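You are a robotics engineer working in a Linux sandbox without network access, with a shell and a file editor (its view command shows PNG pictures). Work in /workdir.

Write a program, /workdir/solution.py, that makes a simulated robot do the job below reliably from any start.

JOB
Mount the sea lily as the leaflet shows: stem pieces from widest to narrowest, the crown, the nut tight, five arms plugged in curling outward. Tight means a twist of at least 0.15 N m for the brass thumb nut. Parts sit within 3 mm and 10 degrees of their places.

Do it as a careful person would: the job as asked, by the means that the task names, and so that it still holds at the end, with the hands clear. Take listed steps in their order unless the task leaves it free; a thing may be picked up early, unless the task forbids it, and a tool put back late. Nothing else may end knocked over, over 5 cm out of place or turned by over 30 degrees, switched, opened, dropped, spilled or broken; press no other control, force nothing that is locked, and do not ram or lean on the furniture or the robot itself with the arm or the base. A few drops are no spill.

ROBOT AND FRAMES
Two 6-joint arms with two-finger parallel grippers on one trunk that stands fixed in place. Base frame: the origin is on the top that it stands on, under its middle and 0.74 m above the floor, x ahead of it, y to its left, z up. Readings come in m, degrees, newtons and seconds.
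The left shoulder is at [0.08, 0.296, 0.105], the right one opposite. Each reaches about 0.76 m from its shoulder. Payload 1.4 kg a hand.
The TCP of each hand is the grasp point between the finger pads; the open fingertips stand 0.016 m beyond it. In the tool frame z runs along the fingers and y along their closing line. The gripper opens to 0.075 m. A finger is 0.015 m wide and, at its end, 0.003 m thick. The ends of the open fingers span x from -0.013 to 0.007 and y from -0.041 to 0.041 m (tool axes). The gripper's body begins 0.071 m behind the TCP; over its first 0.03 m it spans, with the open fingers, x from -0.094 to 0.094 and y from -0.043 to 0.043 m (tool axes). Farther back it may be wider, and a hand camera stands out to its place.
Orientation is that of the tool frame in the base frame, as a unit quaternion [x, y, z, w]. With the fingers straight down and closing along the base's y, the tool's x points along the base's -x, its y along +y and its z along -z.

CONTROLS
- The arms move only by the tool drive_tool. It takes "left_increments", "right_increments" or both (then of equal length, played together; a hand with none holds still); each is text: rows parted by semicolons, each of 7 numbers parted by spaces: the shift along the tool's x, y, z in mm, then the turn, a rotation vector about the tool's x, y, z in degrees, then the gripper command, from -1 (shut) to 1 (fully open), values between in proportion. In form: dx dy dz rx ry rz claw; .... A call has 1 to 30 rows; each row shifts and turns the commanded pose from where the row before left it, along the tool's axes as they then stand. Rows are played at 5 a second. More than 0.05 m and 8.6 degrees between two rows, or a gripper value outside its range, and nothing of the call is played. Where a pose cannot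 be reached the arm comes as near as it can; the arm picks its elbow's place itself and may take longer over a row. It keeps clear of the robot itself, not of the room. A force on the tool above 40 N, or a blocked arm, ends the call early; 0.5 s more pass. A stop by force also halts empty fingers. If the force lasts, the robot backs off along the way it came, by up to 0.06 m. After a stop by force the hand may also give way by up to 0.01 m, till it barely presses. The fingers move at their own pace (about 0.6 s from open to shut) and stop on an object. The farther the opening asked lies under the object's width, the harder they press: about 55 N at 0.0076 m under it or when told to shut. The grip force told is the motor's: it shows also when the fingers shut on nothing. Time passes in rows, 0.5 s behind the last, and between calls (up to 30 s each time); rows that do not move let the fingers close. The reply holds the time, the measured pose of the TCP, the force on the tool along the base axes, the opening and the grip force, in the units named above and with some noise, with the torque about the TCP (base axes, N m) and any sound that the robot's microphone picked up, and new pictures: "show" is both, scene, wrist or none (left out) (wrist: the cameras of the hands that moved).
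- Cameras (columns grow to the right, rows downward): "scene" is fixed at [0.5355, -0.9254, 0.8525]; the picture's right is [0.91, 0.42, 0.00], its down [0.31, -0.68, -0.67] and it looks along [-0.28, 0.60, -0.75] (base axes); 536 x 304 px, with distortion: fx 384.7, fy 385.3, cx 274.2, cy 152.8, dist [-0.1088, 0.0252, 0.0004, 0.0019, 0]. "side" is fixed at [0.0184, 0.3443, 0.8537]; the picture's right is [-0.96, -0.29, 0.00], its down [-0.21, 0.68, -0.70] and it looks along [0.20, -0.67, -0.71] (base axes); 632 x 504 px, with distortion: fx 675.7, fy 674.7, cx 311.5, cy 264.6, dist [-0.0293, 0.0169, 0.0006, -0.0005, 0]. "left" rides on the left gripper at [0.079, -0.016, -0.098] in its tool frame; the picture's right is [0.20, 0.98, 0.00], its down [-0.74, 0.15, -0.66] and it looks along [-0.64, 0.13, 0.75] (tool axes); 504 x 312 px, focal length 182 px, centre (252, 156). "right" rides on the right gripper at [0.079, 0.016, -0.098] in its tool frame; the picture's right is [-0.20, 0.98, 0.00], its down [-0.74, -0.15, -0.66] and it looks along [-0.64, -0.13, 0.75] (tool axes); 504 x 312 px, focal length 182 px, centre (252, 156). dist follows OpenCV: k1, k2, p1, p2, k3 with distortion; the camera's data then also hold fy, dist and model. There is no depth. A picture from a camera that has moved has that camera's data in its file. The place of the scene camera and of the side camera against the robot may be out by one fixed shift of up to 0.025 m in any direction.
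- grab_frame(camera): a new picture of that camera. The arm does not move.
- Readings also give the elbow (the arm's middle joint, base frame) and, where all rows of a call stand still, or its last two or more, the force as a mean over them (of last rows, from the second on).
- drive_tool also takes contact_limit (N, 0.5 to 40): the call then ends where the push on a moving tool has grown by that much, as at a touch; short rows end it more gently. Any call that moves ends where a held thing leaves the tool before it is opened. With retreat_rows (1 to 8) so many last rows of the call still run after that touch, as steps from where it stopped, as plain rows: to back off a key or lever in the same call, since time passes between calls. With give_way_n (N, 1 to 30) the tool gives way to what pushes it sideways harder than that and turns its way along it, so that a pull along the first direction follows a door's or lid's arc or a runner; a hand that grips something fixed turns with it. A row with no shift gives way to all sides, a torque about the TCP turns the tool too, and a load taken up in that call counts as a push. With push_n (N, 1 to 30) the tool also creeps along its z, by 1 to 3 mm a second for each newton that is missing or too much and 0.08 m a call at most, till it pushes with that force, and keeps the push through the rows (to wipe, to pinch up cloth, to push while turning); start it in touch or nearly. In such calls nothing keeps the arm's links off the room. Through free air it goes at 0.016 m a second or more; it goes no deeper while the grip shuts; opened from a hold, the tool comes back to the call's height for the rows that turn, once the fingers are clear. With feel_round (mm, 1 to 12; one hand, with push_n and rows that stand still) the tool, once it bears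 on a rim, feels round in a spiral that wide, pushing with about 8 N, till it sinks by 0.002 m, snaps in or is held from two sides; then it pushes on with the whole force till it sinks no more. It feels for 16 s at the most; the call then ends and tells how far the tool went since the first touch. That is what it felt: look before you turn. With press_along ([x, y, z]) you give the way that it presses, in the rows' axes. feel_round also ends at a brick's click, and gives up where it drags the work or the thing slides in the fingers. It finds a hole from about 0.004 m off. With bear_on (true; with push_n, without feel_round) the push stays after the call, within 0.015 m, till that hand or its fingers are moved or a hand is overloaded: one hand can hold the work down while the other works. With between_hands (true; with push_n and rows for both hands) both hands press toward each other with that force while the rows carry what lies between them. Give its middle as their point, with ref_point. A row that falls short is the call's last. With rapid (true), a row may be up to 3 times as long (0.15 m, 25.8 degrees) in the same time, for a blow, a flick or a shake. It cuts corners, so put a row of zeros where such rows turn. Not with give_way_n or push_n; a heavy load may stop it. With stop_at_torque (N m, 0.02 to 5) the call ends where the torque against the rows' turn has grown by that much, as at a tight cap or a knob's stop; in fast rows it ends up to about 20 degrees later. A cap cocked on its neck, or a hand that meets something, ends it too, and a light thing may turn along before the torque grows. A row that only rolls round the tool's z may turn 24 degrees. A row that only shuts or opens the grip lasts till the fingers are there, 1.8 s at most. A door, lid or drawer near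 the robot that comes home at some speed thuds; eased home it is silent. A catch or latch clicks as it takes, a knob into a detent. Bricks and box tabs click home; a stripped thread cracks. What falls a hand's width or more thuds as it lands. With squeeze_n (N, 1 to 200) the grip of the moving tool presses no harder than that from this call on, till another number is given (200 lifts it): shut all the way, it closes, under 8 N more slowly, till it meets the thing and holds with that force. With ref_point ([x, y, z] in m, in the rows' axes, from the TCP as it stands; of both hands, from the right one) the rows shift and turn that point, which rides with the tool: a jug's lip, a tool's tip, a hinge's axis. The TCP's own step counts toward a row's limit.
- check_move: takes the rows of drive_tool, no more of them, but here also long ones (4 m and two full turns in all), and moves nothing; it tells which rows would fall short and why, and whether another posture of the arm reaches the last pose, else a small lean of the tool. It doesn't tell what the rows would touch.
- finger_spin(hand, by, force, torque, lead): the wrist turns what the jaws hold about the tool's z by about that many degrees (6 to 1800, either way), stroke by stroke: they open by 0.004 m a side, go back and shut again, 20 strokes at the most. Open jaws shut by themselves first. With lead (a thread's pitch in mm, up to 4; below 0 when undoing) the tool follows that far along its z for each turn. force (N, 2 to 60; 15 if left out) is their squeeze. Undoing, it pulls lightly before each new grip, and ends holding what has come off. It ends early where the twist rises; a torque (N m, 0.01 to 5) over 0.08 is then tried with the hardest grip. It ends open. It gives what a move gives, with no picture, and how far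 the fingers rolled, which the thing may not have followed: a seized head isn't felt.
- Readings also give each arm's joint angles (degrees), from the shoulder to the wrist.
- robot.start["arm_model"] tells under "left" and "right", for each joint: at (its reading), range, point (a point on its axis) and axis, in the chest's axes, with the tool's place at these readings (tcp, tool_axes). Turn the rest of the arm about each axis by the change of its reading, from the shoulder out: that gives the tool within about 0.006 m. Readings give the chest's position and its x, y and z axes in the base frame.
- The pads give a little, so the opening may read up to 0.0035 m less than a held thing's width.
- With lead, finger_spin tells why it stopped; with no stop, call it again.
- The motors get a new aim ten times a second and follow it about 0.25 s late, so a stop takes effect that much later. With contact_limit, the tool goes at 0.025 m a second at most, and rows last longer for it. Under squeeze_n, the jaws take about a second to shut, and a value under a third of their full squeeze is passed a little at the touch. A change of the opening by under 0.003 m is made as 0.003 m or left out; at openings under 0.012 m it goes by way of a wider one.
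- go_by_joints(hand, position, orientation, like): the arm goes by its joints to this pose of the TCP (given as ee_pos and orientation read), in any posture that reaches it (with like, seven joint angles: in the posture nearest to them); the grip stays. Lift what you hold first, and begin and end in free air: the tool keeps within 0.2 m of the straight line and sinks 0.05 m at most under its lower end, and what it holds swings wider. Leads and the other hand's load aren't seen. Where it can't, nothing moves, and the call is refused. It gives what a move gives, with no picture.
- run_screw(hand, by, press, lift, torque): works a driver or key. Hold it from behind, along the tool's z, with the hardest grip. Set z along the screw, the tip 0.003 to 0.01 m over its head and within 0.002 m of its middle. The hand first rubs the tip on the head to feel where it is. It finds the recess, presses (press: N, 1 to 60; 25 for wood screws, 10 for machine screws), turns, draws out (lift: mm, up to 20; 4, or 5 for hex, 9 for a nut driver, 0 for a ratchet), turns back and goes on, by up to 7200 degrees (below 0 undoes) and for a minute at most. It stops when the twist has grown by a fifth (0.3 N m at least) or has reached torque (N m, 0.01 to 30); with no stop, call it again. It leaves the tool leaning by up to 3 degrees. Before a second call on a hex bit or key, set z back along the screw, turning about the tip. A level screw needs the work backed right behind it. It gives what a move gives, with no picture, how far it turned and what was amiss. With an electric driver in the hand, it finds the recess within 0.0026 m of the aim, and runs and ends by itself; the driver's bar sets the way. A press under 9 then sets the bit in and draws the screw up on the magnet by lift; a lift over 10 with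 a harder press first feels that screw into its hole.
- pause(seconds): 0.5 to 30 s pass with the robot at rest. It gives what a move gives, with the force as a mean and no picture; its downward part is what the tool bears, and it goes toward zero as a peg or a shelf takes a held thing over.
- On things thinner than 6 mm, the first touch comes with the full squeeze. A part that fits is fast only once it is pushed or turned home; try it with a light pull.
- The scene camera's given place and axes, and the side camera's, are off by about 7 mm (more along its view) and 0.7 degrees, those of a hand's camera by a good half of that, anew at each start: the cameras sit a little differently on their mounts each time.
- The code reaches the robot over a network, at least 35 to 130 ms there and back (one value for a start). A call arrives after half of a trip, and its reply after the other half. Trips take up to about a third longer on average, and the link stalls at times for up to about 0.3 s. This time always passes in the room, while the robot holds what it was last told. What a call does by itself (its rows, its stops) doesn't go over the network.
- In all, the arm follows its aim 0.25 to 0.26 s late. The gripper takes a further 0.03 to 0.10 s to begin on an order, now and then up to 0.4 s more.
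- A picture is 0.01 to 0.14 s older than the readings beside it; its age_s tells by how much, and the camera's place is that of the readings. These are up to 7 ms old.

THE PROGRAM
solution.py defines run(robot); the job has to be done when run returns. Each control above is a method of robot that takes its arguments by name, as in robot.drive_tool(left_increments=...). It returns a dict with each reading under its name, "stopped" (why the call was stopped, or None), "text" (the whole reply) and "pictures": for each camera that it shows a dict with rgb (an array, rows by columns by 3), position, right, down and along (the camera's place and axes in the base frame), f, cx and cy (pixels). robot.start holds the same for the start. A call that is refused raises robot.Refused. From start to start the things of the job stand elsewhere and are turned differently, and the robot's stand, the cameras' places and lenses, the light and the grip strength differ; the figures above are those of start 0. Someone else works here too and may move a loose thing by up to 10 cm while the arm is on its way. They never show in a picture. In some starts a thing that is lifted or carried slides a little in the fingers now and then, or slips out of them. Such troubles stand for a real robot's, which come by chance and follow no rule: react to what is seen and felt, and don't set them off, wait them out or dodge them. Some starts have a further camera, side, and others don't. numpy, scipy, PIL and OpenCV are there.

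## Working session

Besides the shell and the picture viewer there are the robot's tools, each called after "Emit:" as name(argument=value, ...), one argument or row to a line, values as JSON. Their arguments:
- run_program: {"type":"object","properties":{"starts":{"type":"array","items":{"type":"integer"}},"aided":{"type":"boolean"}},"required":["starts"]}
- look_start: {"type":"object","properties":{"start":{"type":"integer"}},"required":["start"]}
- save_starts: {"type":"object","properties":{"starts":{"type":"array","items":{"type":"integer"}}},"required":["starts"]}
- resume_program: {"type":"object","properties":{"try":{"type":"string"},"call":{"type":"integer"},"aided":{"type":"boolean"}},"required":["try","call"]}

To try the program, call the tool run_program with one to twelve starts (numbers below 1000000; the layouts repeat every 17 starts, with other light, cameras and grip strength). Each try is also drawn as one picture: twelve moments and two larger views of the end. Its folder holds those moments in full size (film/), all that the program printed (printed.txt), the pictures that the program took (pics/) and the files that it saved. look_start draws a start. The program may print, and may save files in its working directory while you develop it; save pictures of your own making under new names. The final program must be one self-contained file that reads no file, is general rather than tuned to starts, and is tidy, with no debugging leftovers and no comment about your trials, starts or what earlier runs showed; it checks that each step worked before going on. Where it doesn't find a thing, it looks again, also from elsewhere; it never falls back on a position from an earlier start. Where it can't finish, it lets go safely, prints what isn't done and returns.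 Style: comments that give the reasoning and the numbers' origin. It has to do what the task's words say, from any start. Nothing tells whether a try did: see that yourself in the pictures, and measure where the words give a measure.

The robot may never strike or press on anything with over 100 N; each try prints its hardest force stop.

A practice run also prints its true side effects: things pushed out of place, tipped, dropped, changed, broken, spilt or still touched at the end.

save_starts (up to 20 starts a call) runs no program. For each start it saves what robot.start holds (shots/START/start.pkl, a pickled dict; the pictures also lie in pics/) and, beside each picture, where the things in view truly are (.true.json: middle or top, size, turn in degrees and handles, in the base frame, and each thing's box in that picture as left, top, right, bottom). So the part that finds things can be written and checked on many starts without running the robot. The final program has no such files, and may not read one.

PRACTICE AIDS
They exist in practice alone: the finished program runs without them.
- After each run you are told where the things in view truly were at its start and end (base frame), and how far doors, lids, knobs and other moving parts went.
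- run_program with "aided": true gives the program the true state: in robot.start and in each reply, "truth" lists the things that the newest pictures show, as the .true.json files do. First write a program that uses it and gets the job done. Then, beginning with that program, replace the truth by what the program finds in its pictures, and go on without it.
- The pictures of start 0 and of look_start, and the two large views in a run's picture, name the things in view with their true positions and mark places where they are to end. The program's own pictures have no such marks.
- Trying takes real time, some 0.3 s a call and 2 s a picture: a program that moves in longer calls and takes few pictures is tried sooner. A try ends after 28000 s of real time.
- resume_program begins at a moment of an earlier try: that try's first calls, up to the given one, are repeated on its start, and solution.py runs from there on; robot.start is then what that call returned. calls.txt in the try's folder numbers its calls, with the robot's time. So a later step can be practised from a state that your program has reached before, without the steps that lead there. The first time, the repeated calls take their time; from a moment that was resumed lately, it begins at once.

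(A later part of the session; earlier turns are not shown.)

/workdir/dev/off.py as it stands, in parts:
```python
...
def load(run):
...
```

```bash
cd /workdir && cat src/i_arms.py
```

```text
    # ---- the holder

    def look_at_holder(self):
        """Seen from the side, both its ends show clearly."""
        self.hand.opening = 0.075
        view = self.look_at(np.r_[self.holder[:2], 0.02], (0.28, 0.24), (50, 40, 60, 30, 20), (45, 50, 40, 55, 35))
        before = self.holder
        self.locate_holder([view])
        say('holder', (self.holder - before) * 1000)
        if self.holder_home is None and len(self.waiting) == 5:
            self.face_holder([self.hand.view])

    def end_grips(self):
        """Grasps round the holder from its near end, in its own frame."""
        pose = flat_pose(self.holder)
        outward = 180 * (pose[:3, 0] @ (pose[:3, 3] - self.foot) < 0)
        return [frame(along * heading(outward) + 0.019 * UP, facing(outward, lean))
                for along, lean in product((-0.06, -0.085, -0.02, 0.03), (20, 33, 8, 42))]

    def plan_slide(self, goals, wanted):
        """(goal, grasp, the hand's last pose, opening) for the first goal to which the holder can be slid, or None.

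        The fingers go round its near end. While an arm stands in the way of that, they take that arm instead:
        the pads then twist its curved stalk, and so the holder, until they are straight behind it.
        """
        hand, start, others = self.hand, flat_pose(self.holder), self.blocks(but=['holder'])
        swept = np.vstack([others, block(self.rod, SLAB_TOP, 0.088)]) if self.free else others  # the base may yet turn
        outline = np.array([(x, y, 0.02) for x in np.linspace(-0.09, 0.09, 9) for y in (-0.03, 0.04)])

        def room(x):
            return clearance(np.c_[place(flat_pose(x), outline), np.zeros(len(outline))], swept)

        def gets_to(grasp, opening, holes):
            blocks = np.vstack([others] + [part_blocks('arm', self.stand_of(hole)) for hole in holes])
            return (self.clear([grasp, backed(grasp, 0.025)], opening, blocks)
                    and hand.route(hand.joints_for(backed(grasp, 0.025)), self.blocks()) is not None)

        by_end = [(start @ grip, grip, 0.075) for grip in self.end_grips() if gets_to(start @ grip, 0.075, self.waiting)]

        @lru_cache(None)
        def by_arm(turn):
            hole = self.nearest_hole()
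            holds = [(stalk_grasp(self.stand_of(hole), -turn, lean),
                      inverse(start) @ stalk_grasp(self.stand_of(hole), 0, lean), ARM_OPENING) for lean in (42, 50)]
            return [hold for hold in holds if gets_to(hold[0], ARM_OPENING, set(self.waiting) - {hole})]

        # The obstacles are drawn too large, so as little room as the holder has had will do.
        need = min(0.013, room(self.holder), room(self.holder if self.waiting else self.holder_home)) - 0.001
        for goal in goals:
            if min(map(room, np.linspace(self.holder, goal, 5))) < need or not wanted(goal):
                continue
            for grasp, grip, opening in by_end + (by_arm(round(np.degrees(goal[2] - self.holder[2]))) if self.waiting else []):
                end = flat_pose(goal) @ grip
                way = [stepped(grasp, gap(grasp, end) * share) for share in (0.25, 0.5, 0.75)]
                if self.clear([end, backed(end, 0.025), *way], opening, others):
                    return goal, grasp, end, opening
        return None

    def slide_holder(self, goals, wanted=lambda goal: True):
        """Slides the holder over the table to the first of the goals that will do. False if none will."""
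        hand, plan = self.hand, self.plan_slide(goals, wanted)
        if plan is None:
            return False
        goal, grasp, end, hand.opening = plan
        say('drag', self.holder, goal, hand.opening, lean_of(grasp))
        hand.travel(backed(grasp, 0.025), self.blocks())
        hand.line(grasp, 0.008)
        hand.settle(grasp, 0.001)
        hand.grip(0)
        if hand.width < plan[-1] - 0.02 or hand.width < 0.004:
            raise Trouble('the fingers did not get the holder')
        self.holder_home = self.holder if self.holder_home is None else self.holder_home
        hand.line(shifted(end, 0.001 * UP), 0.005)
        hand.settle(end, 0.002)
        say('dragged', hand.width, hand.force)
        self.holder = np.array(goal)
        hand.release(plan[-1])
        hand.line(backed(hand.pose, 0.025))
        self.look_at_holder()
        return True

    def draw_holder_near(self):
        """Brings the arms that are left, or at least the next one, to where the hand gets straight behind them.

        There the forearm has to pass the lily with all its arms, also to take the empty holder back.
        """
        moves = product(np.arange(-0.2, 0.01, 0.02), np.arange(-0.12, 0.05, 0.02), np.radians(np.arange(-60, 11, 10)))
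        goals = [self.holder + move for move in sorted(moves, key=lambda m: norm(np.multiply(m, [1, 1.5, 0.15])))]
        blocks = np.vstack([self.blocks(but=['holder']), block(self.rod, 0.25, 0.06, foot=0.22)])

        def handy(goal, holes):
            grasps = (flat_pose(goal) @ grip for grip in self.end_grips()[:8])
            return (all(self.holder_lean(self.stand_of(hole, goal), blocks, 8) for hole in holes)
                    and any(self.clear([grasp, backed(grasp)], 0.075, blocks, 0.01, 8) for grasp in grasps))

        return any(self.slide_holder(goals, lambda goal: handy(goal, holes))
                   for holes in ([max(self.waiting), min(self.waiting)], [self.nearest_hole()]))

    def return_holder(self, again):
        """Slides it back as near as the lily lets the forearm, if need be in stages with a new hold for each."""
        def astray(x):
            """1 at the 5 cm or 30 degrees that a thing may be out of place."""
            return max(norm(x[:2] - self.holder_home[:2]) / 0.05, abs(x[2] - self.holder_home[2]) / np.radians(30))

        def one_hold_serves(*places):
            return any(self.clear([flat_pose(x) @ grip for x in places], 0.075, blocks, 0.008) for grip in self.end_grips())

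        if self.holder_home is None:
            return
        self.look_at_holder()
        blocks = self.blocks(but=['holder'])
        shifts = [np.zeros(3), *(out * heading(turn) for out in (0.02, 0.032, 0.041) for turn in range(0, 360, 30))]
        near = sorted((self.holder_home + shift + np.radians(turn) * UP
                       for shift in shifts for turn in (0, -12, 12, -19, 19, -24, 24)), key=astray)
        for _ in range(4):
            goals = [goal for goal in near if astray(goal) < astray(self.holder) - 0.1]
            halves = ((np.r_[(goal + self.holder)[:2] / 2, goal[2]], goal) for goal in goals if astray(self.holder) > 1.2)
            stages = (half for half, goal in halves if one_hold_serves(goal, half))
            if astray(self.holder) < 0.5 or not self.slide_holder(chain(goals, stages)) or astray(self.holder) < 0.9:
                break
        if astray(self.holder) > 0.97:
            raise Trouble('the holder is not back in its place')

    # ---- the arms

    def holder_lean(self, stand, blocks, room=3):
        """A lean with which the hand gets straight behind an arm that stands in the holder, or None.

        From any other side the pads would twist the curved stalk, and the holder with it.
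        """
        for lean in (42, 47, 37, 52):
            grasp = stalk_grasp(stand, 0, lean)
            if self.clear([grasp, backed(grasp), shifted(grasp, 0.035 * UP)], ARM_OPENING, blocks, room=room):
                return lean
        return None

    def nearest_hole(self):
        return min(self.waiting, key=lambda hole: norm(self.stand_of(hole)[:3, 3] - self.foot))

    def next_arm(self):
        """The nearest arm in the holder, and the lean to grasp it with."""
        for _ in range(4):
            lean = self.holder_lean(self.stand_of(self.nearest_hole()), self.blocks(but=['holder']))
            if lean is not None:
                return self.nearest_hole(), lean
            if not self.draw_holder_near():
                break
        raise Trouble('an arm is out of reach')

    def take_arm(self, hole, lean):
        """Draws an arm out of the holder. False if the holder has been moved."""
        hand, before = self.hand, self.holder
        hand.opening, self.last_seen = ARM_OPENING, self.stand_of(hole)[:3, 3]
        view = hand.travel(backed(stalk_grasp(self.stand_of(hole), 0, lean)), self.blocks(), look=True)
        self.locate_holder([view])
        say('near holder', (self.holder - before) * 1000)
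        if norm((self.holder - before) * [1, 1, 0.1]) > 0.006 or hand.view is not view:
            return False
        grasp = stalk_grasp(self.stand_of(hole), 0, lean)
        hand.line(grasp, 0.008)
        hand.settle(grasp, 0.0006)
        hand.grip(0, look=True)
        say('grip arm', hole, lean, hand.width, (inverse(hand.pose) @ self.stand_of(hole))[:3, 3] * 1000)
        if not 0.004 < hand.width < 0.009:
            raise Trouble('the fingers did not get the arm')
        # So far out, the hand's height is off by up to 2 mm, which this flat view would double into the distance.
        share, holder = fit_shape([hand.view], HOLDER, np.r_[self.holder, 0])
        holder = holder if share > HOLDER.share else np.r_[self.holder, 0]
        stand, first = self.stand_of(hole, holder), hand.pose
        self.carry('arm', stand, stalk_grasp(stand, 0, lean))
        self.waiting.remove(hole)
        # A leaning peg wedges in its hole and takes the holder along, so the arm is first set straight.
        straight = stand @ frame(-PEG / 2 * UP, rot([0, -ARM_LEAN, 0])) @ frame(PEG / 2 * UP) @ inverse(stand) @ first
        hand.line(straight)
        hand.line(shifted(straight, 0.019 * UP), 0.003, onward=True, shake=0.5, look=True)
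        share, after = fit_shape([hand.view], HOLDER, holder)
        say('lifted', share, (after - holder) * 1000, holder[3] * 1000, truth(self, 'holder'))
        if share < HOLDER.share or after[3] > holder[3] + 0.004:
            hand.line(shifted(straight, 0.002 * UP), 0.003, onward=True, shake=0.5)
            if hand.pose[2, 3] < straight[2, 3] + 0.005:
                hand.release(ARM_OPENING)
                self.waiting.append(hole)
                raise Trouble('the holder came up with the arm')
        hand.line(shifted(straight, 0.035 * UP), 0.01, onward=True)
        return True

    @property
    def free(self):
        return [k for k in range(5) if k not in self.plugged]

    def look_at_crown(self):
        """Finds base and crown anew. The crown's turn shows in its free sockets; if all are hidden, it stays as reckoned."""
        self.hand.opening, before = ARM_OPENING, self.base
        self.base = self.locate(SLAB, before, [self.look_at(self.rod + 0.07 * UP, (0.3, 0.33, 0.26), (0, -20, 20, -40, 40), (42, 50, 58))])
        top = self.rod + CROWN_TOP * UP
        say('base', (self.base - before) * [1000, 1000, 57.3], truth(self, 'base'))

        def shown(eye):
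            if self.crown is None:
                return self.free
            hiding = np.vstack([[*top + 0.006 * UP, 0.0115]] + [part_balls('arm', self.socket_of(k)) for k in self.plugged])
            return [k for k in self.free if in_sight(self.socket_of(k)[:3, 3], eye, hiding, 0.0025)]

        if self.crown is not None:
            self.crown = np.r_[self.base[:2], self.crown[2]]
        for twists in ((0, 15, -15, 30, -30, 45, -45, 60, -60), (45, 30, 60), (-45, -30, -60)) if self.free else ():
            view = self.look_at(top, (0.18, 0.21, 0.24), twists, (42, 50, 58), liked=shown)
            if view is not None:
                crown, share = fit_crown(view, top, None if self.crown is None else self.crown[2], shown(view.eye) or self.free)
                say('crown', shown(view.eye), (crown[:2] - self.base[:2]) * 1000, np.degrees(crown[2]), None if self.crown is None else np.degrees(crown[2] - self.crown[2]), share, truth(self, 'crown'))
                if share > 0.6 and shown(view.eye) and norm(crown[:2] - self.base[:2]) < 0.003:
                    self.crown = crown
                    return
        if self.crown is None:
            raise Trouble('could not make out the sockets of the crown')

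    def socket_for(self, held):
        """The free socket in which an arm that is held so can be plugged best, or None."""
        poses = {k: self.socket_of(k) @ inverse(held) for k in self.free}
        for k, pose in sorted(poses.items(), key=lambda item: abs(self.twist_of(item[1]) - 12)):
            if self.clear([pose, shifted(pose, 0.03 * UP), self.way_out(pose)], ARM_OPENING, self.blocks(), 0.001):
                return k
        return None

    @staticmethod
    def way_out(pose):
        return shifted(pose, 0.03 * UP - 0.03 * pose[:3, 2])

    def turn_wanted(self):
        """By how much the crown is still to be turned. That is always clockwise, which cannot undo the nut.

        Under the nut the crown may turn by itself or take the base along; then the base has to come
        full circle. Else the crown ends as the leaflet has it.
        """
        base = np.degrees(self.base[2] - self.base_home[2])
        crown = np.degrees(self.crown[2] - self.base[2]) + 90
        if self.free:
            return -360
        if not -18 < wrap(base) < 10:
            return -(base % 360)
        return 0 if self.base_turns or abs(wrap(crown, 72)) < 7 else -(crown % 72) - 3

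    def turn_possible(self, pose, most):
        """How far the hand can swing clockwise round the rod from this pose."""
        axis, blocks, by = frame(self.rod), self.blocks(but=range(5)), 0
        while by > most:
            then = axis @ frame([0, 0, 0], yawed(max(by - 4, most))) @ inverse(axis) @ pose
            if self.twist_of(then) < -44 or not self.clear([then, self.way_out(then)], ARM_OPENING, blocks):
                break
            by = max(by - 4, most)
        return by

    def turn_and_leave(self):
        """Turns the crown by the plugged arm that the hand holds, and lets go."""
        hand = self.hand
        by, first, before = self.turn_possible(hand.pose, self.turn_wanted()), hand.pose, self.base[2]
        if by < -3:
            # A base that turns along creeps by a few millimetres each time, so it is led back.
            astray = (self.base_home - self.base)[:2]
            self.swing_round(self.crown, by, np.clip(astray, by / 8000, -by / 8000) * (self.base_turns and norm(astray) < 0.04))
        turned = wrap(bearing(hand.pose[:3, 1]) - bearing(first[:3, 1]))
        say('turned', by, turned, hand.force, hand.reply['right_wrist_torque'])
        self.crown = self.crown + [0, 0, np.radians(turned + min(8, -turned / 3))]  # the peg's play and the pads give that much
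        hand.release(ARM_OPENING)
        hand.line(self.way_out(hand.pose), 0.008, look=True)
        self.look_at_crown()
        if turned < -25:
            self.base_turns = wrap(np.degrees(self.base[2] - before)) < turned / 2

    def turn_crown(self):
        """Takes hold of a plugged arm to turn the crown on."""
        hand, best = self.hand, (-3, None, None)
        for swing, k, lean in product((0, 180, 150, -150, 120, -120), self.plugged, (42, 52)):
            grasp = stalk_grasp(self.socket_of(k), swing, lean)
            if self.clear([grasp, backed(grasp), self.way_out(grasp)], ARM_OPENING, self.blocks(but=[k]), 0.001):
                best = min(best, (self.turn_possible(grasp, self.turn_wanted()), k, grasp), key=lambda b: b[0])
            if best[0] <= max(-30, self.turn_wanted()):
                break
        _, k, grasp = best
        if grasp is None:
            raise Trouble('found no hold to turn the crown by')
        hand.opening = ARM_OPENING
        hand.travel(self.way_out(grasp), self.blocks())
        hand.line(grasp, 0.008)
        hand.settle(grasp, 0.001)
        hand.grip(0)
        say('regrip', k, hand.width)
        if hand.width < 0.004:
            raise Trouble('the fingers did not get the arm')
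        self.turn_and_leave()

    def plug(self, k):
        hand, socket = self.hand, self.socket_of(k)
        tip, mouth = place(self.held, -PEG * UP), socket[:3, 3]
        axes = (socket @ inverse(self.held))[:3, :3]
        hand.travel(frame(mouth + 0.025 * UP - axes @ tip, axes), self.blocks(), look=True)
        self.last_seen = self.rod
        # A touch beside the socket tells whether the arm has slid down in the fingers.
        beside = 0.007 * socket[:3, 1] * (1 if (k + 1) % 5 in self.free else -1)
        hand.line(frame(mouth + beside + 0.012 * UP - axes @ tip, axes), 0.008)
        slid = hand.touch(tip, mouth + beside + 0.01 * UP, 0.016) - CROWN_TOP
        say('over crown', hand.width, self.twist_of(hand.pose), 'slid', slid * 1000)
        tip = tip - slid * axes[2]
        hand.settle(frame(mouth + 0.003 * UP - axes @ tip, axes), 0.0006)
        if not hand.feed(tip, mouth + 0.003 * UP, CROWN_TOP - 0.006):
            raise Trouble('an arm does not go into its socket')
        aim = hand.model.tool(hand.aim, hand.side)
        home = shifted(aim, (CROWN_TOP - PEG - 0.006 - place(aim, tip)[2]) * UP)
        hand.line(home, 0.002, onward=True, shake=0.6)
        depth = CROWN_TOP - place(hand.pose, tip)[2]
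        say('in', (place(hand.pose, tip) - mouth) * 1000, hand.force)
        hand.line(shifted(home, 0.005 * UP), onward=True)
        if not PEG - 0.003 < depth < PEG + 0.0035:
            raise Trouble('an arm does not sit in its socket')
        self.plugged.append(k)
        hand.load = NO_LOAD

    def plug_arm(self, again):
        """Brings one more arm to the crown, and turns that on so that the next socket comes within reach."""
        count = len(self.plugged)
        if again or self.crown is None:
            self.look_at_crown()
            self.look_at_holder()
        for _ in range(12):
            hole, lean = self.next_arm()
            stand = self.stand_of(hole)
            k = self.socket_for(inverse(stalk_grasp(stand, 0, lean)) @ stand)
            if k is None:
                self.turn_crown()
            elif self.take_arm(hole, lean):
                self.plug(k)
                return self.turn_and_leave()
        raise Trouble('an arm could not be brought to the crown')

    def square_up(self, again):
        for _ in range(10):
            if again:
                self.look_at_crown()
            if not self.turn_wanted():
                return
            self.turn_crown()
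        raise Trouble('the base is not turned back')

    # ---- the whole job

    def back_off(self):
        """Frees the hand after a step has failed. What it holds is set down on the table."""
        hand = self.hand
        if len(hand.load):
            hand.line(shifted(hand.pose, 0.03 * UP), 0.008, shake=0.5)
            lean = lean_of(hand.pose)
            goals = (self.spot_for(self.carried, self.held, lean - less) for less in (0, 10, 20))
            goal = next((goal for goal in goals if goal is not None), None)
            if goal is not None:
                self.put_down(goal)
                self.last_seen = self.loose.pop(self.carried)[:3, 3]
                return
        hand.release(max(hand.width + 0.012, ARM_OPENING))
        if clearance(hand.balls(hand.q), self.blocks()) < 0.012:
            ways = [self.way_out(hand.pose), shifted(hand.pose, 0.03 * UP), backed(hand.pose), shifted(hand.pose, 0.012 * UP)]
            hand.line(next((way for way in ways if hand.joints_for(way, hand.q) is not None), hand.pose), 0.008)
        hand.robot.pause(seconds=3)  # what has fallen may still roll

    def attempt(self, step, *what):
        for tries in range(4):
            try:
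                return step(*what, tries > 0)
            except Trouble as trouble:
                say('TROUBLE', trouble)
                save(self, 'trouble%d' % len(self.hand.robot.log))
                self.back_off()
                if tries == 3:
                    raise

    def build(self):
        self.survey()
        say('base', self.base, 'holder', self.holder, len(self.loose), len(self.easel))
        save(self, 'survey')
        for name in list(PARTS)[:-1]:
            self.attempt(self.mount, name)
        save(self, 'nut')
        self.attempt(self.screw_nut)
        save(self, 'tight')
        self.finish()

    def finish(self):
        self.base_home = self.base
        while self.free:
            self.attempt(self.plug_arm)
            save(self, 'arm%d' % len(self.plugged))
        self.attempt(self.square_up)
        self.attempt(self.return_holder)
        self.hand.travel(self.polar(0.25, -60, 0.15, 45, 0), self.blocks())
        say('DONE', np.degrees(wrap(self.base[2] - self.base_home[2], 2 * np.pi)), wrap(np.degrees(self.crown[2] - self.base[2]) + 90, 72))
```

```bash
cd /workdir && cat src/d_shapes.py; cat dev/harness.py dev/x12.py dev/mk.sh dev/ed.py dev/off.py dev/rep.py
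```

```text
# Outlines about the rod and about the holder's middle, their heights, and their tints beside the table's.
# The holder is plain: its sides look like its top, so on the near side its foot makes the outline.
Shape = namedtuple('Shape', 'name corners tint plain share')
SLAB = Shape('base', np.array([(-90, 12.4, 26), (-60, -62.4, 26), (55, -62.3, 26), (87.7, -25.2, 26),
                               (80, 39.7, 26), (30, 67.7, 26), (-49.9, 60.1, 26)]) / 1000, np.array([-0.31, -0.05]), False, 0.68)
HOLDER = Shape('arm holder', np.array([(-90, -30, 20), (90, -30, 20), (90, 30, 20), (-90, 30, 20)]) / 1000,
               np.array([-0.12, 0.30]), True, 0.5)
TABLE_TINT = (0.32, 0.06)


def tint(rgb):
    """Red over green and green over blue, as logarithms: shade does not change them."""
    return -np.diff(np.log(np.maximum(rgb, 0) + 4), axis=-1)


def likeness(tints, to):
    return np.exp(-((tints - to) ** 2).sum(-1) / (2 * 0.1 ** 2))


def flat_pose(x):
    """The frame at (x, y, yaw), on the table unless a height follows."""
    return frame([x[0], x[1], sum(x[3:])], rot(UP * x[2]))


def search_shape(views, shape, middle, half):
    """Likely places of a flat block: its own tint inside its footprint and the table's round it."""
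    step = 0.004
    grid = level_grid(middle, half + 0.1, step, shape.corners[0, 2])
    votes, count = np.zeros(grid.shape[:2], np.float32), np.zeros(grid.shape[:2], np.float32)
    for view in views:
        valid = view.sees(grid) & view.sees(grid * [1, 1, 0]) & (norm(grid - view.eye) < 3.5 * view.eye[2])
        tints, table = tint(view.colours(np.array([grid, grid * [1, 1, 0]]))), np.array(TABLE_TINT)
        for _ in range(2):
            weight = likeness(tints[1], table) * valid + 1e-9
            table = (tints[1] * weight[..., None]).sum((0, 1)) / weight.sum()
        # A place is in the footprint only if the block shows both at its top's height and at the table's.
        toward = (tints - table) @ shape.tint / norm(shape.tint)
        strong = np.clip(toward - norm(shape.tint), 0, 0.5)[..., None] * shape.tint / norm(shape.tint)
        votes += valid * (likeness(tints - strong, table + shape.tint).min(0) - likeness(tints, table).max(0))
        count += valid
    evidence = votes / np.maximum(count, 1)
    scores, places = [], []
    for yaw in np.radians(np.arange(0, 360, 4)):
        inside = np.zeros((59, 59), np.uint8)
        outline = place(flat_pose([0, 0, yaw]), shape.corners)[:, 1::-1] / step + 29
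        cv2.fillPoly(inside, [np.round(outline * 16).astype(np.int32)], 1, shift=4)
        round_it = cv2.dilate(inside, np.ones((7, 7), np.uint8)) - inside
        score = cv2.filter2D(evidence, -1, inside / inside.sum() - round_it / round_it.sum())[25:-25, 25:-25]
        scores.append(score.max())
        places.append(np.r_[grid[25:-25, 25:-25][np.unravel_index(score.argmax(), score.shape)][:2], yaw])
    peaks = (scores >= maximum_filter1d(scores, 7, mode='wrap')) & (np.array(scores) > max(0.4, 0.7 * max(scores)))
    return [x + [0, 0, turn] for x in np.array(places)[peaks] for turn in (0, -0.1, 0.1)]


def fit_shape(views, shape, x, reaches=(4, 2, 1.5)):
    """The share of a block's outline that the pictures bear out, and its exact place, as for flat_pose()."""
    top, directions = polygon(shape.corners, 14)
    shown = []
    for view in views:
        inward = ((place(inverse(flat_pose(x)), view.eye) - top) * np.cross(UP, directions)).sum(1)
        points = np.where((inward < 0)[:, None] & shape.plain, top * [1, 1, 0], top)
        part = view.sees(place(flat_pose(x), points))
        if part.mean() > 0.25:
            shown.append((view, points[part], directions[part]))
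    if not shown:
        return 0, x

    def edges(x):
        pose = flat_pose(x)
        return [(view, view.rgb, place(pose, points), ways @ pose[:3, :3].T, 0) for view, points, ways in shown]

    x, error, good = fit_edges(edges, x, [0.01, 0.01, 0.1, 0.003][:len(x)], reaches)
    return good.mean() * (error[:2].max() < 0.0005), x


def find_shape(views, shape, middle, half):
    """Where a block is, or None. A slab turned the wrong way fits by up to two thirds."""
    fits = [fit_shape(views, shape, fit_shape(views, shape, x, (8, 4))[1]) for x in search_shape(views, shape, middle, half)]
    share, x = max(fits, key=lambda fit: fit[0], default=(0, None))
    return x if share > shape.share else None


def easel_blocks(spots):
    """The leaflet's easel as stacked obstacles, from the spots on its printed face.

    The face is 0.42 m wide and 0.265 m high, and rises at 60 degrees.
    """
    spots = spots[(spots[:, 2] > 0.008) & (spots[:, 2] < 0.28) & (norm(spots - [0.55, -0.1, 0.1]) < 0.45)]
    best = (0, None, None)
    for yaw in range(-20, 110) if len(spots) else ():
        feet = spots @ heading(yaw) - spots[:, 2] / np.tan(np.radians(60))
        close = np.abs(feet[:, None] - feet) < 0.004
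        best = max(best, (close.sum(1).max(), yaw, close[close.sum(1).argmax()]), key=lambda b: b[0])
    count, yaw, on_face = best
    if count < 15:
        return np.zeros((0, 8))
    spots, back, along = spots[on_face], heading(yaw), heading(yaw + 90)
    foot = np.median(spots @ back - spots[:, 2] / np.tan(np.radians(60)))
    low, high = np.percentile(spots @ along, [1, 99])
    half = max(0.21, 0.42 - (high - low) / 2 - 0.012)  # the part that wasn't seen may lie at either end
    fronts = foot + np.arange(12) * 0.022 / np.tan(np.radians(60))
    return np.vstack([block(back * (front + foot + 0.2) / 2 + along * (low + high) / 2, 0.022 * (k + 1),
                            half=((foot + 0.2 - front) / 2, half), yaw=np.radians(yaw))
                      for k, front in enumerate(fronts)])


import pickle as _pk, traceback as _tb
np.set_printoptions(precision=2,suppress=True,linewidth=220)
def _slim(r,i):
    r=dict(r);P={}
    for c,p in r.get('pictures',{}).items():
        cv2.imwrite(f'img_{i}_{c}.png',np.asarray(p['rgb'])[...,::-1]);P[c]={a:b for a,b in p.items() if a!='rgb'}
    r['pictures']=P
    return r
class _Log:
    def __init__(s,robot): s.r=robot;s.start=robot.start;s.Refused=robot.Refused;s.log=[('start',{},dict(robot.start))];s.t=0
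    def __getattr__(s,n):
        f=getattr(s.r,n)
        def g(**k):
            r=f(**k);s.log.append((n,k,_slim(r,len(s.log))));s.t=r.get('time',s.t)
            ex=[l for l in r['text'].split('\n') if not l.startswith(('stops so far','left_','right_','time','chest','right joints allow','left joints allow','every row'))]
            if ex and n!='check_move': say('   >>',n,{a:b for a,b in k.items() if 'incre' not in a},*[e.replace("right hand out of reach, approached as far as the arm can","OOR").replace("; the commanded pose is now the measured one","")[:130] for e in ex])
            return r
        return g
_L=None
_QUIET=globals().get("_QUIET",())
def say(*a):
    if _QUIET and str(a[0]).strip() in _QUIET:
        open("more.txt","a").write(" ".join(map(str,("[%d]"%(len(_L.log)-1),*a)))+"\n");return
    print('[%d %.0f]'%(len(_L.log)-1,_L.t),*[('%.4g'%x if isinstance(x,float) else x) for x in a])
_run=run
def run(robot):
    global _L
    _L=_Log(robot)
    try: _run(_L)
    except Exception: print(" | ".join(l.strip() for l in _tb.format_exc().split("\n") if "File" in l or (l and l[0]!=" "))[-420:])
    finally:
        if 'REPLAY' not in globals(): _pk.dump(_L.log,open('log.pkl','wb'))

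def save(job,tag):
    r=job.hand.robot;job.hand.robot=None
    _pk.dump(_flat(job),open(f'state_{tag}.pkl','wb'));job.hand.robot=r;job.views=[]
    say('saved',tag)
def _flat(o):
    n=type(o).__name__
    if n=='View':
        d=dict(o.__dict__);d['matches']={};d['features']=None;d['rgb']=d['rgb'].astype(np.uint8);return ('@','View',d)
    if n in('Job','Hand','Model','Kinematics'): return ('@',n,{k:_flat(v) for k,v in o.__dict__.items()})
    if type(o) is list: return [_flat(v) for v in o]
    return o
def _unflat(o):
    if type(o) is tuple and len(o)==3 and isinstance(o[0],str) and o[0]=='@':
        c=globals()[o[1]];x=c.__new__(c);x.__dict__={k:_unflat(v) for k,v in o[2].items()}
        if o[1]=='View': x.rgb=x.rgb.astype(np.float32)
        return x
    if type(o) is list: return [_unflat(v) for v in o]
    return o
def restore(robot,run,tag):
    job=_unflat(_pk.load(open(f'/workdir/runs/{run}/state_{tag}.pkl','rb')));job.hand.robot=robot
    return job
def truth(job,name):
    return [(t['centre'],t['yaw'],t['tilt']) for t in job.hand.reply.get('truth') or [] if name in t['name']]

def run(robot):
    Job(robot).build()
_QUIET=('tap','stroke','grip','down','saved','at rod','mounted','more','near holder','over crown','turned','in','grip arm','crown','plan','stack','lifted','base','holder','nut touch','nut tight','curl')
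#!/bin/bash
cd /workdir; cat src/[a-y]_*.py $1 dev/harness.py > solution.py; python3 -c "import ast;ast.parse(open('solution.py').read())"
def edit(p,*pairs):
    p='/workdir/'+p;s=open(p).read()
    for a,b in pairs:
        if isinstance(a,tuple): a=s[s.index(a[0]):s.index(a[1],s.index(a[0])+1) if a[1] else None]
        assert s.count(a)==1,(p,a,s.count(a))
        s=s.replace(a,b)
    open(p,'w').write(s)
import os,glob,pickle,time,sys
os.environ['OMP_NUM_THREADS']='1';os.environ['OPENBLAS_NUM_THREADS']='1'
open('/tmp/all_src.py','w').write(''.join(open(f).read() for f in sorted(glob.glob('/workdir/src/[a-y]_*.py'))));exec(compile(open('/tmp/all_src.py').read(),'/tmp/all_src.py','exec'))
def say(*a): print(*a)
from PIL import Image
np.set_printoptions(precision=2,suppress=True,linewidth=190)
SET=[0,1,2,4,5,6,7,9,10,12,14,16]
def load(run):
    L=pickle.load(open(f'/workdir/runs/{run}/log.pkl','rb'))
    st=L[0]['reply'];model=Model(st);V=[];q=model.joints(st);side=np.zeros(6)
    for l in L[1:]:
        r=l['reply']
        if 'right_joint angles' not in r: continue
        q2=model.joints(r);side=np.clip(side+(q2-q)/np.radians(0.11),-1,1);q=q2
        if 'right' in r.get('pictures',{}):
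            v=View(model,r,side);v.tag=l['tag'];v.truth=r.get('truth');V.append(v)
    return model,V,st
def dump(name,*o):
    pickle.dump(o,open(f'/workdir/dev/{name}.pkl','wb'))
def get(name): return pickle.load(open(f'/workdir/dev/{name}.pkl','rb'))
def show(ims,cols,scale=1,out='/workdir/pics/v.png'):
    ims=[np.clip(i,0,255).astype(np.uint8) for i in ims]
    ims=[cv2.resize(i if i.ndim==3 and i.shape[2]==3 else np.dstack([i]*3),None,fx=scale,fy=scale,interpolation=cv2.INTER_CUBIC if scale>=1 else cv2.INTER_AREA) for i in ims]
    H=max(i.shape[0] for i in ims);W=max(i.shape[1] for i in ims)
    ims=[np.pad(i,((0,H-i.shape[0]),(0,W-i.shape[1]),(0,0))) for i in ims]
    ims+= [ims[0]*0]*(-len(ims)%cols)
    Image.fromarray(np.vstack([np.hstack(ims[i:i+cols]) for i in range(0,len(ims),cols)])).save(out)
def truths(V):
    T={}
    for v in V[::-1]:
        for t in v.truth or []: T[t['name']]=t
    return T
def gauge(V):
    """rigid map truth frame -> my frame, from the discs"""
    T=truths(V);A=[];B=[]
    for g in group_discs([d for v in V[:15] for d in find_discs(v)],0.012):
        if len(g)<2: continue
        t=min(T.values(),key=lambda t:norm(np.array(t['centre'][:2])-g[0].top[:2]))
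        A.append(t['centre'][:2]);B.append(np.mean([d.top[:2] for d in g[:3]],0))
    A=np.array(A);B=np.array(B);a=A-A.mean(0);b=B-B.mean(0)
    ang=np.degrees(np.arctan2((a[:,0]*b[:,1]-a[:,1]*b[:,0]).sum(),(a*b).sum()));R=yawed(ang)
    return frame(np.r_[B.mean(0),0]-R@np.r_[A.mean(0),0],R),ang
_h=open('/workdir/dev/harness.py').read();exec(_h[_h.index('def _flat'):_h.index('def truth(')].replace('_pk','pickle'))
def replay(run,tag='survey',job=None):
    """job at the checkpoint, and per call (index,name,kwargs,reply,q,side,view)"""
    job=job or restore(None,run,tag);m=job.hand.model
    L=pickle.load(open(f'/workdir/runs/{run}/log.pkl','rb'));q=None;side=np.zeros(6);out=[]
    for i,(n,k,r) in enumerate(L):
        if 'right_joint angles' not in r: out.append(None);continue
        for c,p in r.get('pictures',{}).items():
            if 'rgb' not in p: p['rgb']=cv2.imread(f'/workdir/runs/{run}/img_{i}_{c}.png')[...,::-1].copy()
        q2=m.joints(r)
        if q is not None: side=np.clip(side+(q2-q)/np.radians(0.12),-1,1)
        q=q2
        out.append(dict(i=i,n=n,k=k,r=r,q=q,side=side,pose=m.tool(q,side),v=View(m,r,side) if 'right' in r.get('pictures',{}) else None))
    return job,out
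def crop(v,at,h=50,w=None):
    c=v.pixels(np.array(at)) if len(at)==3 else at
    return cv2.getRectSubPix(v.rgb,(2*(w or h),2*h),(float(round(c[0]))-0.5,float(round(c[1]))-0.5))
"""rerun logged calls through a copy of the program: R=Replay(run,tag) -> R.job"""
import os,pickle,re,sys,time
os.environ['OMP_NUM_THREADS']='1';os.environ['OPENBLAS_NUM_THREADS']='1'
REPLAY=1
exec(compile(open(SOL).read(),SOL,'exec'))
_o=open('/workdir/dev/off.py').read();from PIL import Image
exec(_o[_o.index('def show'):_o.index('def truths')]);exec(_o[_o.index('def crop'):])
def say(*a): pass
def save(*a): pass
class End(Exception): pass
class Replay:
    Refused=ZeroDivisionError
    def __init__(s,run,tag=None):
        s.run=run;s.L=pickle.load(open(f'/workdir/runs/{run}/log.pkl','rb'));s.start=s.L[0][2];s.i=0
        if tag:
            s.i=int(re.search(r'\[(\d+)\] saved '+tag+'\n',open(f'/workdir/runs/{run}/more.txt').read())[1]);s.job=restore(s,run,tag)
        else: s.job=Job(s)
    @property
    def log(s): return s.L[:s.i+1]
    def __getattr__(s,n):
        def g(**k):
            s.i+=1
            if s.i>=len(s.L): raise End()
            m,kk,r=s.L[s.i];assert m==n and kk.keys()==k.keys(),(s.i,m,n)
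            for c,p in r.get('pictures',{}).items(): p['rgb']=cv2.imread(f'/workdir/runs/{s.run}/img_{s.i}_{c}.png')[...,::-1].copy()
            return r
        return g
```

```bash
cd /workdir && sed -n 1,75p src/b_view.py; cat src/c_find.py; cat /tmp/b.py
```

```text
# ---------------------------------------------------------------- pictures

def gripper_mask(shape):
    """False where the hand camera sees its own gripper, wide open."""
    outline = [(203, 133), (220, 233), (257, 253), (320, 250), (297, 117), (313, 117), (420, 217),
               (390, 287), (367, 312), (143, 312), (110, 263), (133, 213)]
    mask = np.ones(shape, np.uint8)
    cv2.fillPoly(mask, [np.array(outline, np.int32)], 0)
    return cv2.erode(mask, np.ones((21, 21), np.uint8)) > 0  # the mount varies by about 10 px


class View:
    """One picture of the right hand's camera and the true pose that it was taken from."""

    def __init__(self, model, reply, side):
        picture = reply['pictures']['right']
        self.rgb = picture['rgb'].astype(np.float32)
        self.f, self.centre = picture['f'], np.array([picture['cx'], picture['cy']]) - 0.5
        self.q, self.side = model.joints(reply), side.copy()
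        self.tool = model.tool(self.q, self.side)
        self.pose = self.tool @ model.mount()
        self.free = gripper_mask(self.rgb.shape[:2])
        self.features, self.matches = None, {}

    @property
    def eye(self):
        return self.pose[:3, 3]

    def pixels(self, points):
        local = (points - self.eye) @ self.pose[:3, :3]
        return local[..., :2] / np.maximum(local[..., 2:], 1e-3) * self.f + self.centre

    def rays(self, pixels):
        flat = (np.asarray(pixels) - self.centre) / self.f
        rays = np.concatenate([flat, np.ones_like(flat[..., :1])], -1) @ self.pose[:3, :3].T
        return rays / norm(rays)[..., None]

    def slide(self, point, z):
        """The point at height z that shows at the same pixel."""
        return self.eye + (point - self.eye) * (z - self.eye[2]) / (point[2] - self.eye[2])

    def sees(self, points, past_gripper=True):
        size = np.array(self.free.shape[::-1])
        at = self.pixels(points)
        inside = ((at > 2) & (at < size - 3)).all(-1)
        if not past_gripper:
            return inside
        at = np.clip(at, 0, size - 1).astype(int)
        return inside & self.free[at[..., 1], at[..., 0]]

    def colours(self, points, image=None):
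        return sample(self.rgb if image is None else image, self.pixels(points))


def sample(image, pixels):
    flat = pixels.reshape(-1, 2).astype(np.float32)
    grid = np.resize(flat, (-(-len(flat) // 1000) * 1000, 2)).reshape(-1, 1000, 2)  # remap wants short rows
    values = cv2.remap(image, grid, None, cv2.INTER_CUBIC, borderMode=cv2.BORDER_REPLICATE)
    return values.reshape(grid.shape[0] * 1000, -1)[:len(flat)].reshape(*pixels.shape[:-1], -1)


def level_grid(middle, half, step, z):
    a = np.arange(-half, half + step / 2, step)
    x, y = np.meshgrid(a + middle[0], a + middle[1], indexing='ij')
    return np.stack([x, y, np.full_like(x, z)], -1)


# ---------------------------------------------------------------- calibration

def find_features(view):
    # The pictures are small, so they are doubled first. SIFT's places are a quarter pixel off.
    grey = cv2.cvtColor(view.rgb, cv2.COLOR_RGB2GRAY).astype(np.uint8)
    grey = cv2.resize(grey, None, fx=2, fy=2, interpolation=cv2.INTER_CUBIC)
    mask = cv2.resize(view.free.astype(np.uint8), grey.shape[::-1], interpolation=cv2.INTER_NEAREST)

# ---------------------------------------------------------------- finding things
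# Sizes are in m and were measured from the hand camera's pictures.

TOPS = {'stem': 0.020, 'crown': 0.030, 'nut': 0.012}
BORE_RADIUS, SOCKET_OUT, CROWN_RADIUS = 0.0034, 0.02125, 0.0292


def pale(rgb):
    """Bright on ivory, brass and wood; at most half of that on the red top and the grey slab."""
    return np.maximum(rgb[..., 1] - 0.75 * rgb[..., 2], 1)


def circle(middle, radius, angles):
    """Points of a level circle and the way it runs there."""
    angles = np.asarray(angles, float)
    return middle + radius * heading(angles), heading(angles + 90)


def polygon(corners, count, margin=0.12):
    """Points on the sides of a polygon and the way it runs there."""
    sides = np.roll(corners, -1, 0) - corners
    share = np.linspace(margin, 1 - margin, count)[:, None, None]
    return (corners + share * sides).reshape(-1, 3), np.tile(sides / norm(sides)[:, None], (count, 1))


def fit_edges(edges, start, spread, reaches=(3, 1.5, 1.2)):
    """Moves a model's numbers until its outlines lie on the pictures' edges.

    edges(x) lists (view, image, points, directions, sign); with a sign, the image has to get
    brighter (1) or darker (-1) toward the left of the outline. Returns the numbers, their
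    standard errors and, for each point, whether an edge lies there.
    """
    x, spread = np.array(start, float), np.array(spread, float)

    def pixels(numbers):
        return np.vstack([view.pixels(points) for view, _, points, _, _ in edges(numbers)])

    for reach in reaches:
        steps = np.arange(-reach - 1, reach + 1.01, 0.25)
        normals, slopes = [], []
        for view, image, points, directions, sign in edges(x):
            at = view.pixels(points)
            along = view.pixels(points + 1e-4 * directions) - at
            left = np.c_[along[:, 1], -along[:, 0]] / norm(along)[:, None]
            change = 4 * gaussian_filter1d(sample(image, at[:, None] + steps[:, None] * left[:, None]), 2, 1, 1)
            normals.append(left)
            slopes.append((sign * change.mean(2) if sign else norm(change))[:, 3:-3] * view.sees(points, False)[:, None])
        normals, slopes, steps = np.vstack(normals), np.vstack(slopes), steps[3:-3]
        rows, peak = np.arange(len(slopes)), np.clip(slopes.argmax(1), 1, len(steps) - 2)
        a, b, c = (slopes[rows, peak + k] for k in (-1, 0, 1))
        found = (b > 2) & (b >= a) & (b >= c)
        offset = steps[peak] + 0.25 * np.clip(0.5 * (a - c) / np.minimum(a + c - 2 * b, -1e-9), -1, 1)
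        here = pixels(x)
        jac = np.array([((pixels(x + 1e-5 * e) - here) * normals).sum(1) for e in np.eye(len(x))]).T / 1e-5
        step = np.zeros(len(x))
        for turn in range(8):
            weight = found / (1 + ((offset - jac @ step) / max(0.35, reach * 0.6 ** turn)) ** 2) ** 2 / 0.3 ** 2
            hess = jac.T @ (jac * weight[:, None]) + np.diag(spread ** -2)
            step = np.linalg.solve(hess, jac.T @ (weight * offset) + (start - x) / spread ** 2)
        x = x + step
    return x, np.sqrt(np.diag(np.linalg.inv(hess))), found & (np.abs(offset - jac @ step) < 0.7)


def hole_middle(view, guess, radius=BORE_RADIUS):
    """The middle of a dark round hole in a level face, as the centre of its darkness."""
    image, middle = pale(view.rgb), np.array(guess, float)
    for _ in range(4):
        grid = level_grid(middle, 0.006, 0.0003, middle[2])
        out, shade = norm(grid - middle), view.colours(grid, image)[..., 0]
        face = np.median(shade[(out > radius + 0.0015) & (out < radius + 0.0026)])
        dark = np.clip((0.85 - shade / face) / 0.25, 0, 1) * (out < radius + 0.0013)
        if dark.sum() < 30:
            return None
        middle = (grid * dark[..., None]).sum((0, 1)) / dark.sum()
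    return middle


Disc = namedtuple('Disc', 'kind top radius view')


def find_discs(view):
    """The stem pieces, crown and nut that stand on the table in this picture.

    Seen from above, each is a pale disc round a dark bore. Its far rim stands clear against the
    table and gives the radius; the near rim blends into its own side.
    """
    z, step = TOPS['stem'], 0.001
    image, height = pale(view.rgb), view.eye[2] - z
    reach = min(0.34, 2.0 * height)
    grid = level_grid(view.eye + 0.4 * reach * heading(bearing(view.pose[:3, 2])), reach, step, z)
    shade = np.log(np.maximum(cv2.GaussianBlur(view.colours(grid, image)[..., 0], (0, 0), 0.8), 1))
    ring = (np.abs(np.hypot(*np.mgrid[-7:8, -7:8]) - 6) < 0.5).astype(np.uint8)
    depth = cv2.GaussianBlur(cv2.erode(shade, ring) - shade, (0, 0), 1)
    peaks = (depth > 0.12) & (depth == cv2.dilate(depth, np.ones((7, 7)))) & view.sees(grid, False)
    discs, radii = [], np.arange(0.0055, 0.036, 0.00025)
    for guess in grid[peaks & (norm((grid - view.eye)[..., :2]) < reach)]:
        middle = hole_middle(view, guess)
        if middle is None:
            continue
        spokes = heading(bearing(middle - view.eye) + np.linspace(-100, 100, 25))
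        profiles = view.colours(middle + radii[:, None] * spokes[:, None], image)[..., 0]
        face = np.median(profiles[:, 1:6])
        rough = np.median(radii[(profiles < 0.68 * face).argmax(1)])
        fall = gaussian_filter1d(profiles, 3, 1, 1) * (np.abs(radii - rough) < 0.003)
        rims = radii[fall.argmin(1)]
        radius = np.median(rims)
        beyond = middle + (radius + 0.004) * spokes
        outside = view.colours(beyond)
        true_rim = ((np.abs(rims - radius) < 0.0007 + 0.04 * radius) & (pale(outside) < 0.66 * face)
                    & (outside[:, 0] > 1.12 * outside[:, 1]) & view.sees(beyond, False))
        if not 0.007 < radius < 0.034 or true_rim.mean() < 0.6:
            continue
        colour, table = np.median(view.colours(middle + 0.0065 * spokes), 0), np.median(outside[true_rim], 0)
        brassy = colour[1] / (colour[2] + 1) > 1.5 * table[1] / (table[2] + 1)
        kind = 'crown' if radius > 0.024 else 'nut' if brassy else 'stem'
        top = view.slide(middle, TOPS[kind])
        discs.append(Disc(kind, top, rims[true_rim].mean() * (view.eye[2] - top[2]) / height, view))
    return discs


def group_discs(discs, within):
    """Sightings sorted into one list for each thing, the nearest sighting first."""
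    groups = []
    for disc in sorted(discs, key=lambda d: norm(d.top - d.view.eye)):
        for group in groups:
            if group[0].kind == disc.kind and norm(group[0].top - disc.top) < within:
                group.append(disc)
                break
        else:
            groups.append([disc])
    return groups


def level_marks(views):
    """The parts' bores, whose heights are known, as marks for calibrate()."""
    groups = group_discs([d for view in views for d in find_discs(view)], 0.018)
    return [(group[0].top[2], [(views.index(d.view), d.view.pixels(d.top)) for d in group])
            for group in groups if len({d.view for d in group}) == len(group) > 1]


def socket_outlines(x, z, sockets):
    """Sockets of a crown at (x, y, yaw): 6.4 by 4.5 mm, 21.25 mm from its middle."""
    corners = np.array([(-3.2, -2.25, 0), (3.2, -2.25, 0), (3.2, 2.25, 0), (-3.2, 2.25, 0)]) / 1000 + [SOCKET_OUT, 0, 0]
    sides = [polygon(place(frame([x[0], x[1], z], rot(UP * x[2]) @ yawed(72 * k)), corners), 4, 0.22) for k in sockets]
    return np.vstack([points for points, _ in sides]), np.vstack([directions for _, directions in sides])


def fit_rim(view, top):
    """The middle of the crown's top, in all three directions, from the far half of its rim; or None."""
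    angles = bearing(top - view.eye) + np.arange(-100, 101, 5)
    x, _, good = fit_edges(lambda x: [(view, view.rgb, *circle(x, CROWN_RADIUS, angles), 0)], top, [0.003] * 3, (4, 2, 1.2))
    return x if good.mean() > 0.42 and norm(x - top) < 0.005 else None


def fit_crown(view, top, yaw, free):
    """(x, y, yaw of socket 0) of a crown whose top is near `top`, and the share of the free sockets' edges found."""
    image, round_it = pale(view.rgb), np.arange(0, 360, 10)

    def rim(x):
        return view, view.rgb, *circle(np.r_[x[:2], top[2]], CROWN_RADIUS, round_it), 0

    middle = np.r_[fit_edges(lambda x: [rim(x)], top[:2], [0.002] * 2, (4, 2, 1.2))[0], top[2]]
    yaws = np.arange(0, 72.0) if yaw is None else np.degrees(yaw) + np.arange(-30.0, 31)
    spokes = heading(yaws[:, None] + 72 * np.array(free))

    def shade(out, aside=0.0):
        return np.log(np.maximum(view.colours(middle + out * spokes + aside * np.cross(UP, spokes), image)[..., 0], 1))

    dark = np.minimum(shade(SOCKET_OUT, 0.0048), shade(SOCKET_OUT, -0.0048))
    dark = np.clip(dark - (shade(SOCKET_OUT) + shade(SOCKET_OUT + 0.0015)) / 2, -0.1, 1).sum(1)
    x, _, good = fit_edges(lambda x: [(view, image, *socket_outlines(x, top[2], free), 0), rim(x)],
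                           [*middle[:2], np.radians(yaws[gaussian_filter1d(dark, 2).argmax()])], [0.001, 0.001, 0.05],
                           (1.5, 1.2, 1.2))
    return x, good[:-len(round_it)].mean()



def stack_height(view, rod):
    """Where the dark rod comes out of the pale stack."""
    z = np.arange(0.02, 0.165, 0.001)
    near_side = rod + 0.003 * heading(bearing(view.eye - rod)) + z[:, None] * UP
    shade = np.log(np.maximum(view.colours(near_side, pale(view.rgb))[:, 0], 1))
    fall = np.convolve(shade, np.repeat([-1, 1], 10), 'valid')
    return z[10 + fall.argmax()] + 0.002  # the bore's dark gap begins that much lower
exec(open('/workdir/dev/off.py').read())
def fake(self,goals,wanted=lambda g:True):
    t=time.time();plan=self.plan_slide(goals,wanted)
    print('  [%.1fs]'%(time.time()-t),None if plan is None else (plan[0]-self.holder,plan[3],round(lean_of(plan[1]))),end='')
    if plan is None: return False
    if self.holder_home is None: self.holder_home=self.holder
    self.holder=np.array(plan[0]);return True
Job.slide_holder=fake;Job.look_at_holder=lambda s:None
rng=np.random.default_rng(int(sys.argv[1]) if len(sys.argv)>1 else 0)
for run in ['022_start%d'%k for k in range(6)]+['024_start%d'%k for k in range(6,14)]+['030_start%d'%k for k in (14,15,16)]:
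    job=restore(None,run,'survey');hand=job.hand;job.loose={};job.mounted=list(PARTS);job.plugged=[];job.holder_home=None
    job.holder=find_shape(job.views,HOLDER,job.foot+0.48*heading(-18),0.24)
    job.holder[2] = np.radians(job.turn_to(job.holder) + wrap(np.degrees(job.holder[2]) - job.turn_to(job.holder), 180))
    job.crown=job.base.copy()
    if len(sys.argv)>1:
        outline = np.array([(x, y, 0.02) for x in np.linspace(-0.09, 0.09, 9) for y in (-0.03, 0.03)])
        h0,b0=job.holder,job.base
        while 1:
            d=0.09*heading(rng.uniform(0,360));job.holder,job.base=(h0+d,b0) if rng.random()<0.5 else (h0,b0+d)
            if clearance(np.c_[place(flat_pose(job.holder),outline),0*outline[:,0]],job.blocks(but=['holder']))>0.005: break
        job.crown=job.base.copy();print(job.holder-h0,job.base-b0,end='')
    job.waiting=list(range(5));print(run,end='')
    try:
        while job.waiting:
            hole,lean=job.next_arm();job.waiting.remove(hole);job.plugged=list(range(1,6-len(job.waiting)))[:4];job.crown[2]=np.radians(job.turn_to(job.rod)+12);job.plugged=[5-k for k in job.plugged];print('',lean,end='')
        job.plugged=list(range(5));job.return_holder(False)
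    except Trouble as e: print(' ***',e,end='')
    print()
```

```bash
cd /workdir && ls -t /tmp/*.py | head -5; grep -l plugs /tmp/*.py dev/*.py; cat $(ls -t $(grep -l "get('plugs')" /tmp/*.py dev/*.py) | head -1)
```

```text
/tmp/all_src.py
/tmp/d2.py
/tmp/e.py
/tmp/d.py
/tmp/b.pycat: dev: Is a directory
```

```bash
cd /workdir && cat > /tmp/a.py <<'E'
exec(open('/workdir/dev/off.py').read())
P=pickle.load(open('/workdir/dev/plugs.pkl','rb'))
print(type(P),len(P))
p=P[0]
if isinstance(p,list): print(len(p));p=p[0]
print({k:(type(v),getattr(v,'shape',None)) for k,v in p.items()} if isinstance(p,dict) else [(type(v),getattr(v,'shape',None), v if isinstance(v,(str,int,float,bool)) else '') for v in p])
E
python3 /tmp/a.py
```

```text
<class 'list'> 26
{'run': (<class 'str'>, None), 'gview': (<class 'tuple'>, None), 'stand': (<class 'numpy.ndarray'>, (4, 4)), 'held': (<class 'numpy.ndarray'>, (4, 4)), 'gtruth': (<class 'list'>, None), 'k': (<class 'int'>, None), 'crown': (<class 'numpy.ndarray'>, (3,)), 'free': (<class 'list'>, None), 'socket': (<class 'numpy.ndarray'>, (4, 4)), 'view': (<class 'tuple'>, None), 'truth': (<class 'list'>, None), 'i': (<class 'int'>, None), 'slid': (<class 'numpy.float64'>, ()), 'ok': (<class 'bool'>, None), 'off': (<class 'numpy.ndarray'>, (3,)), 'pose': (<class 'numpy.ndarray'>, (4, 4))}
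```

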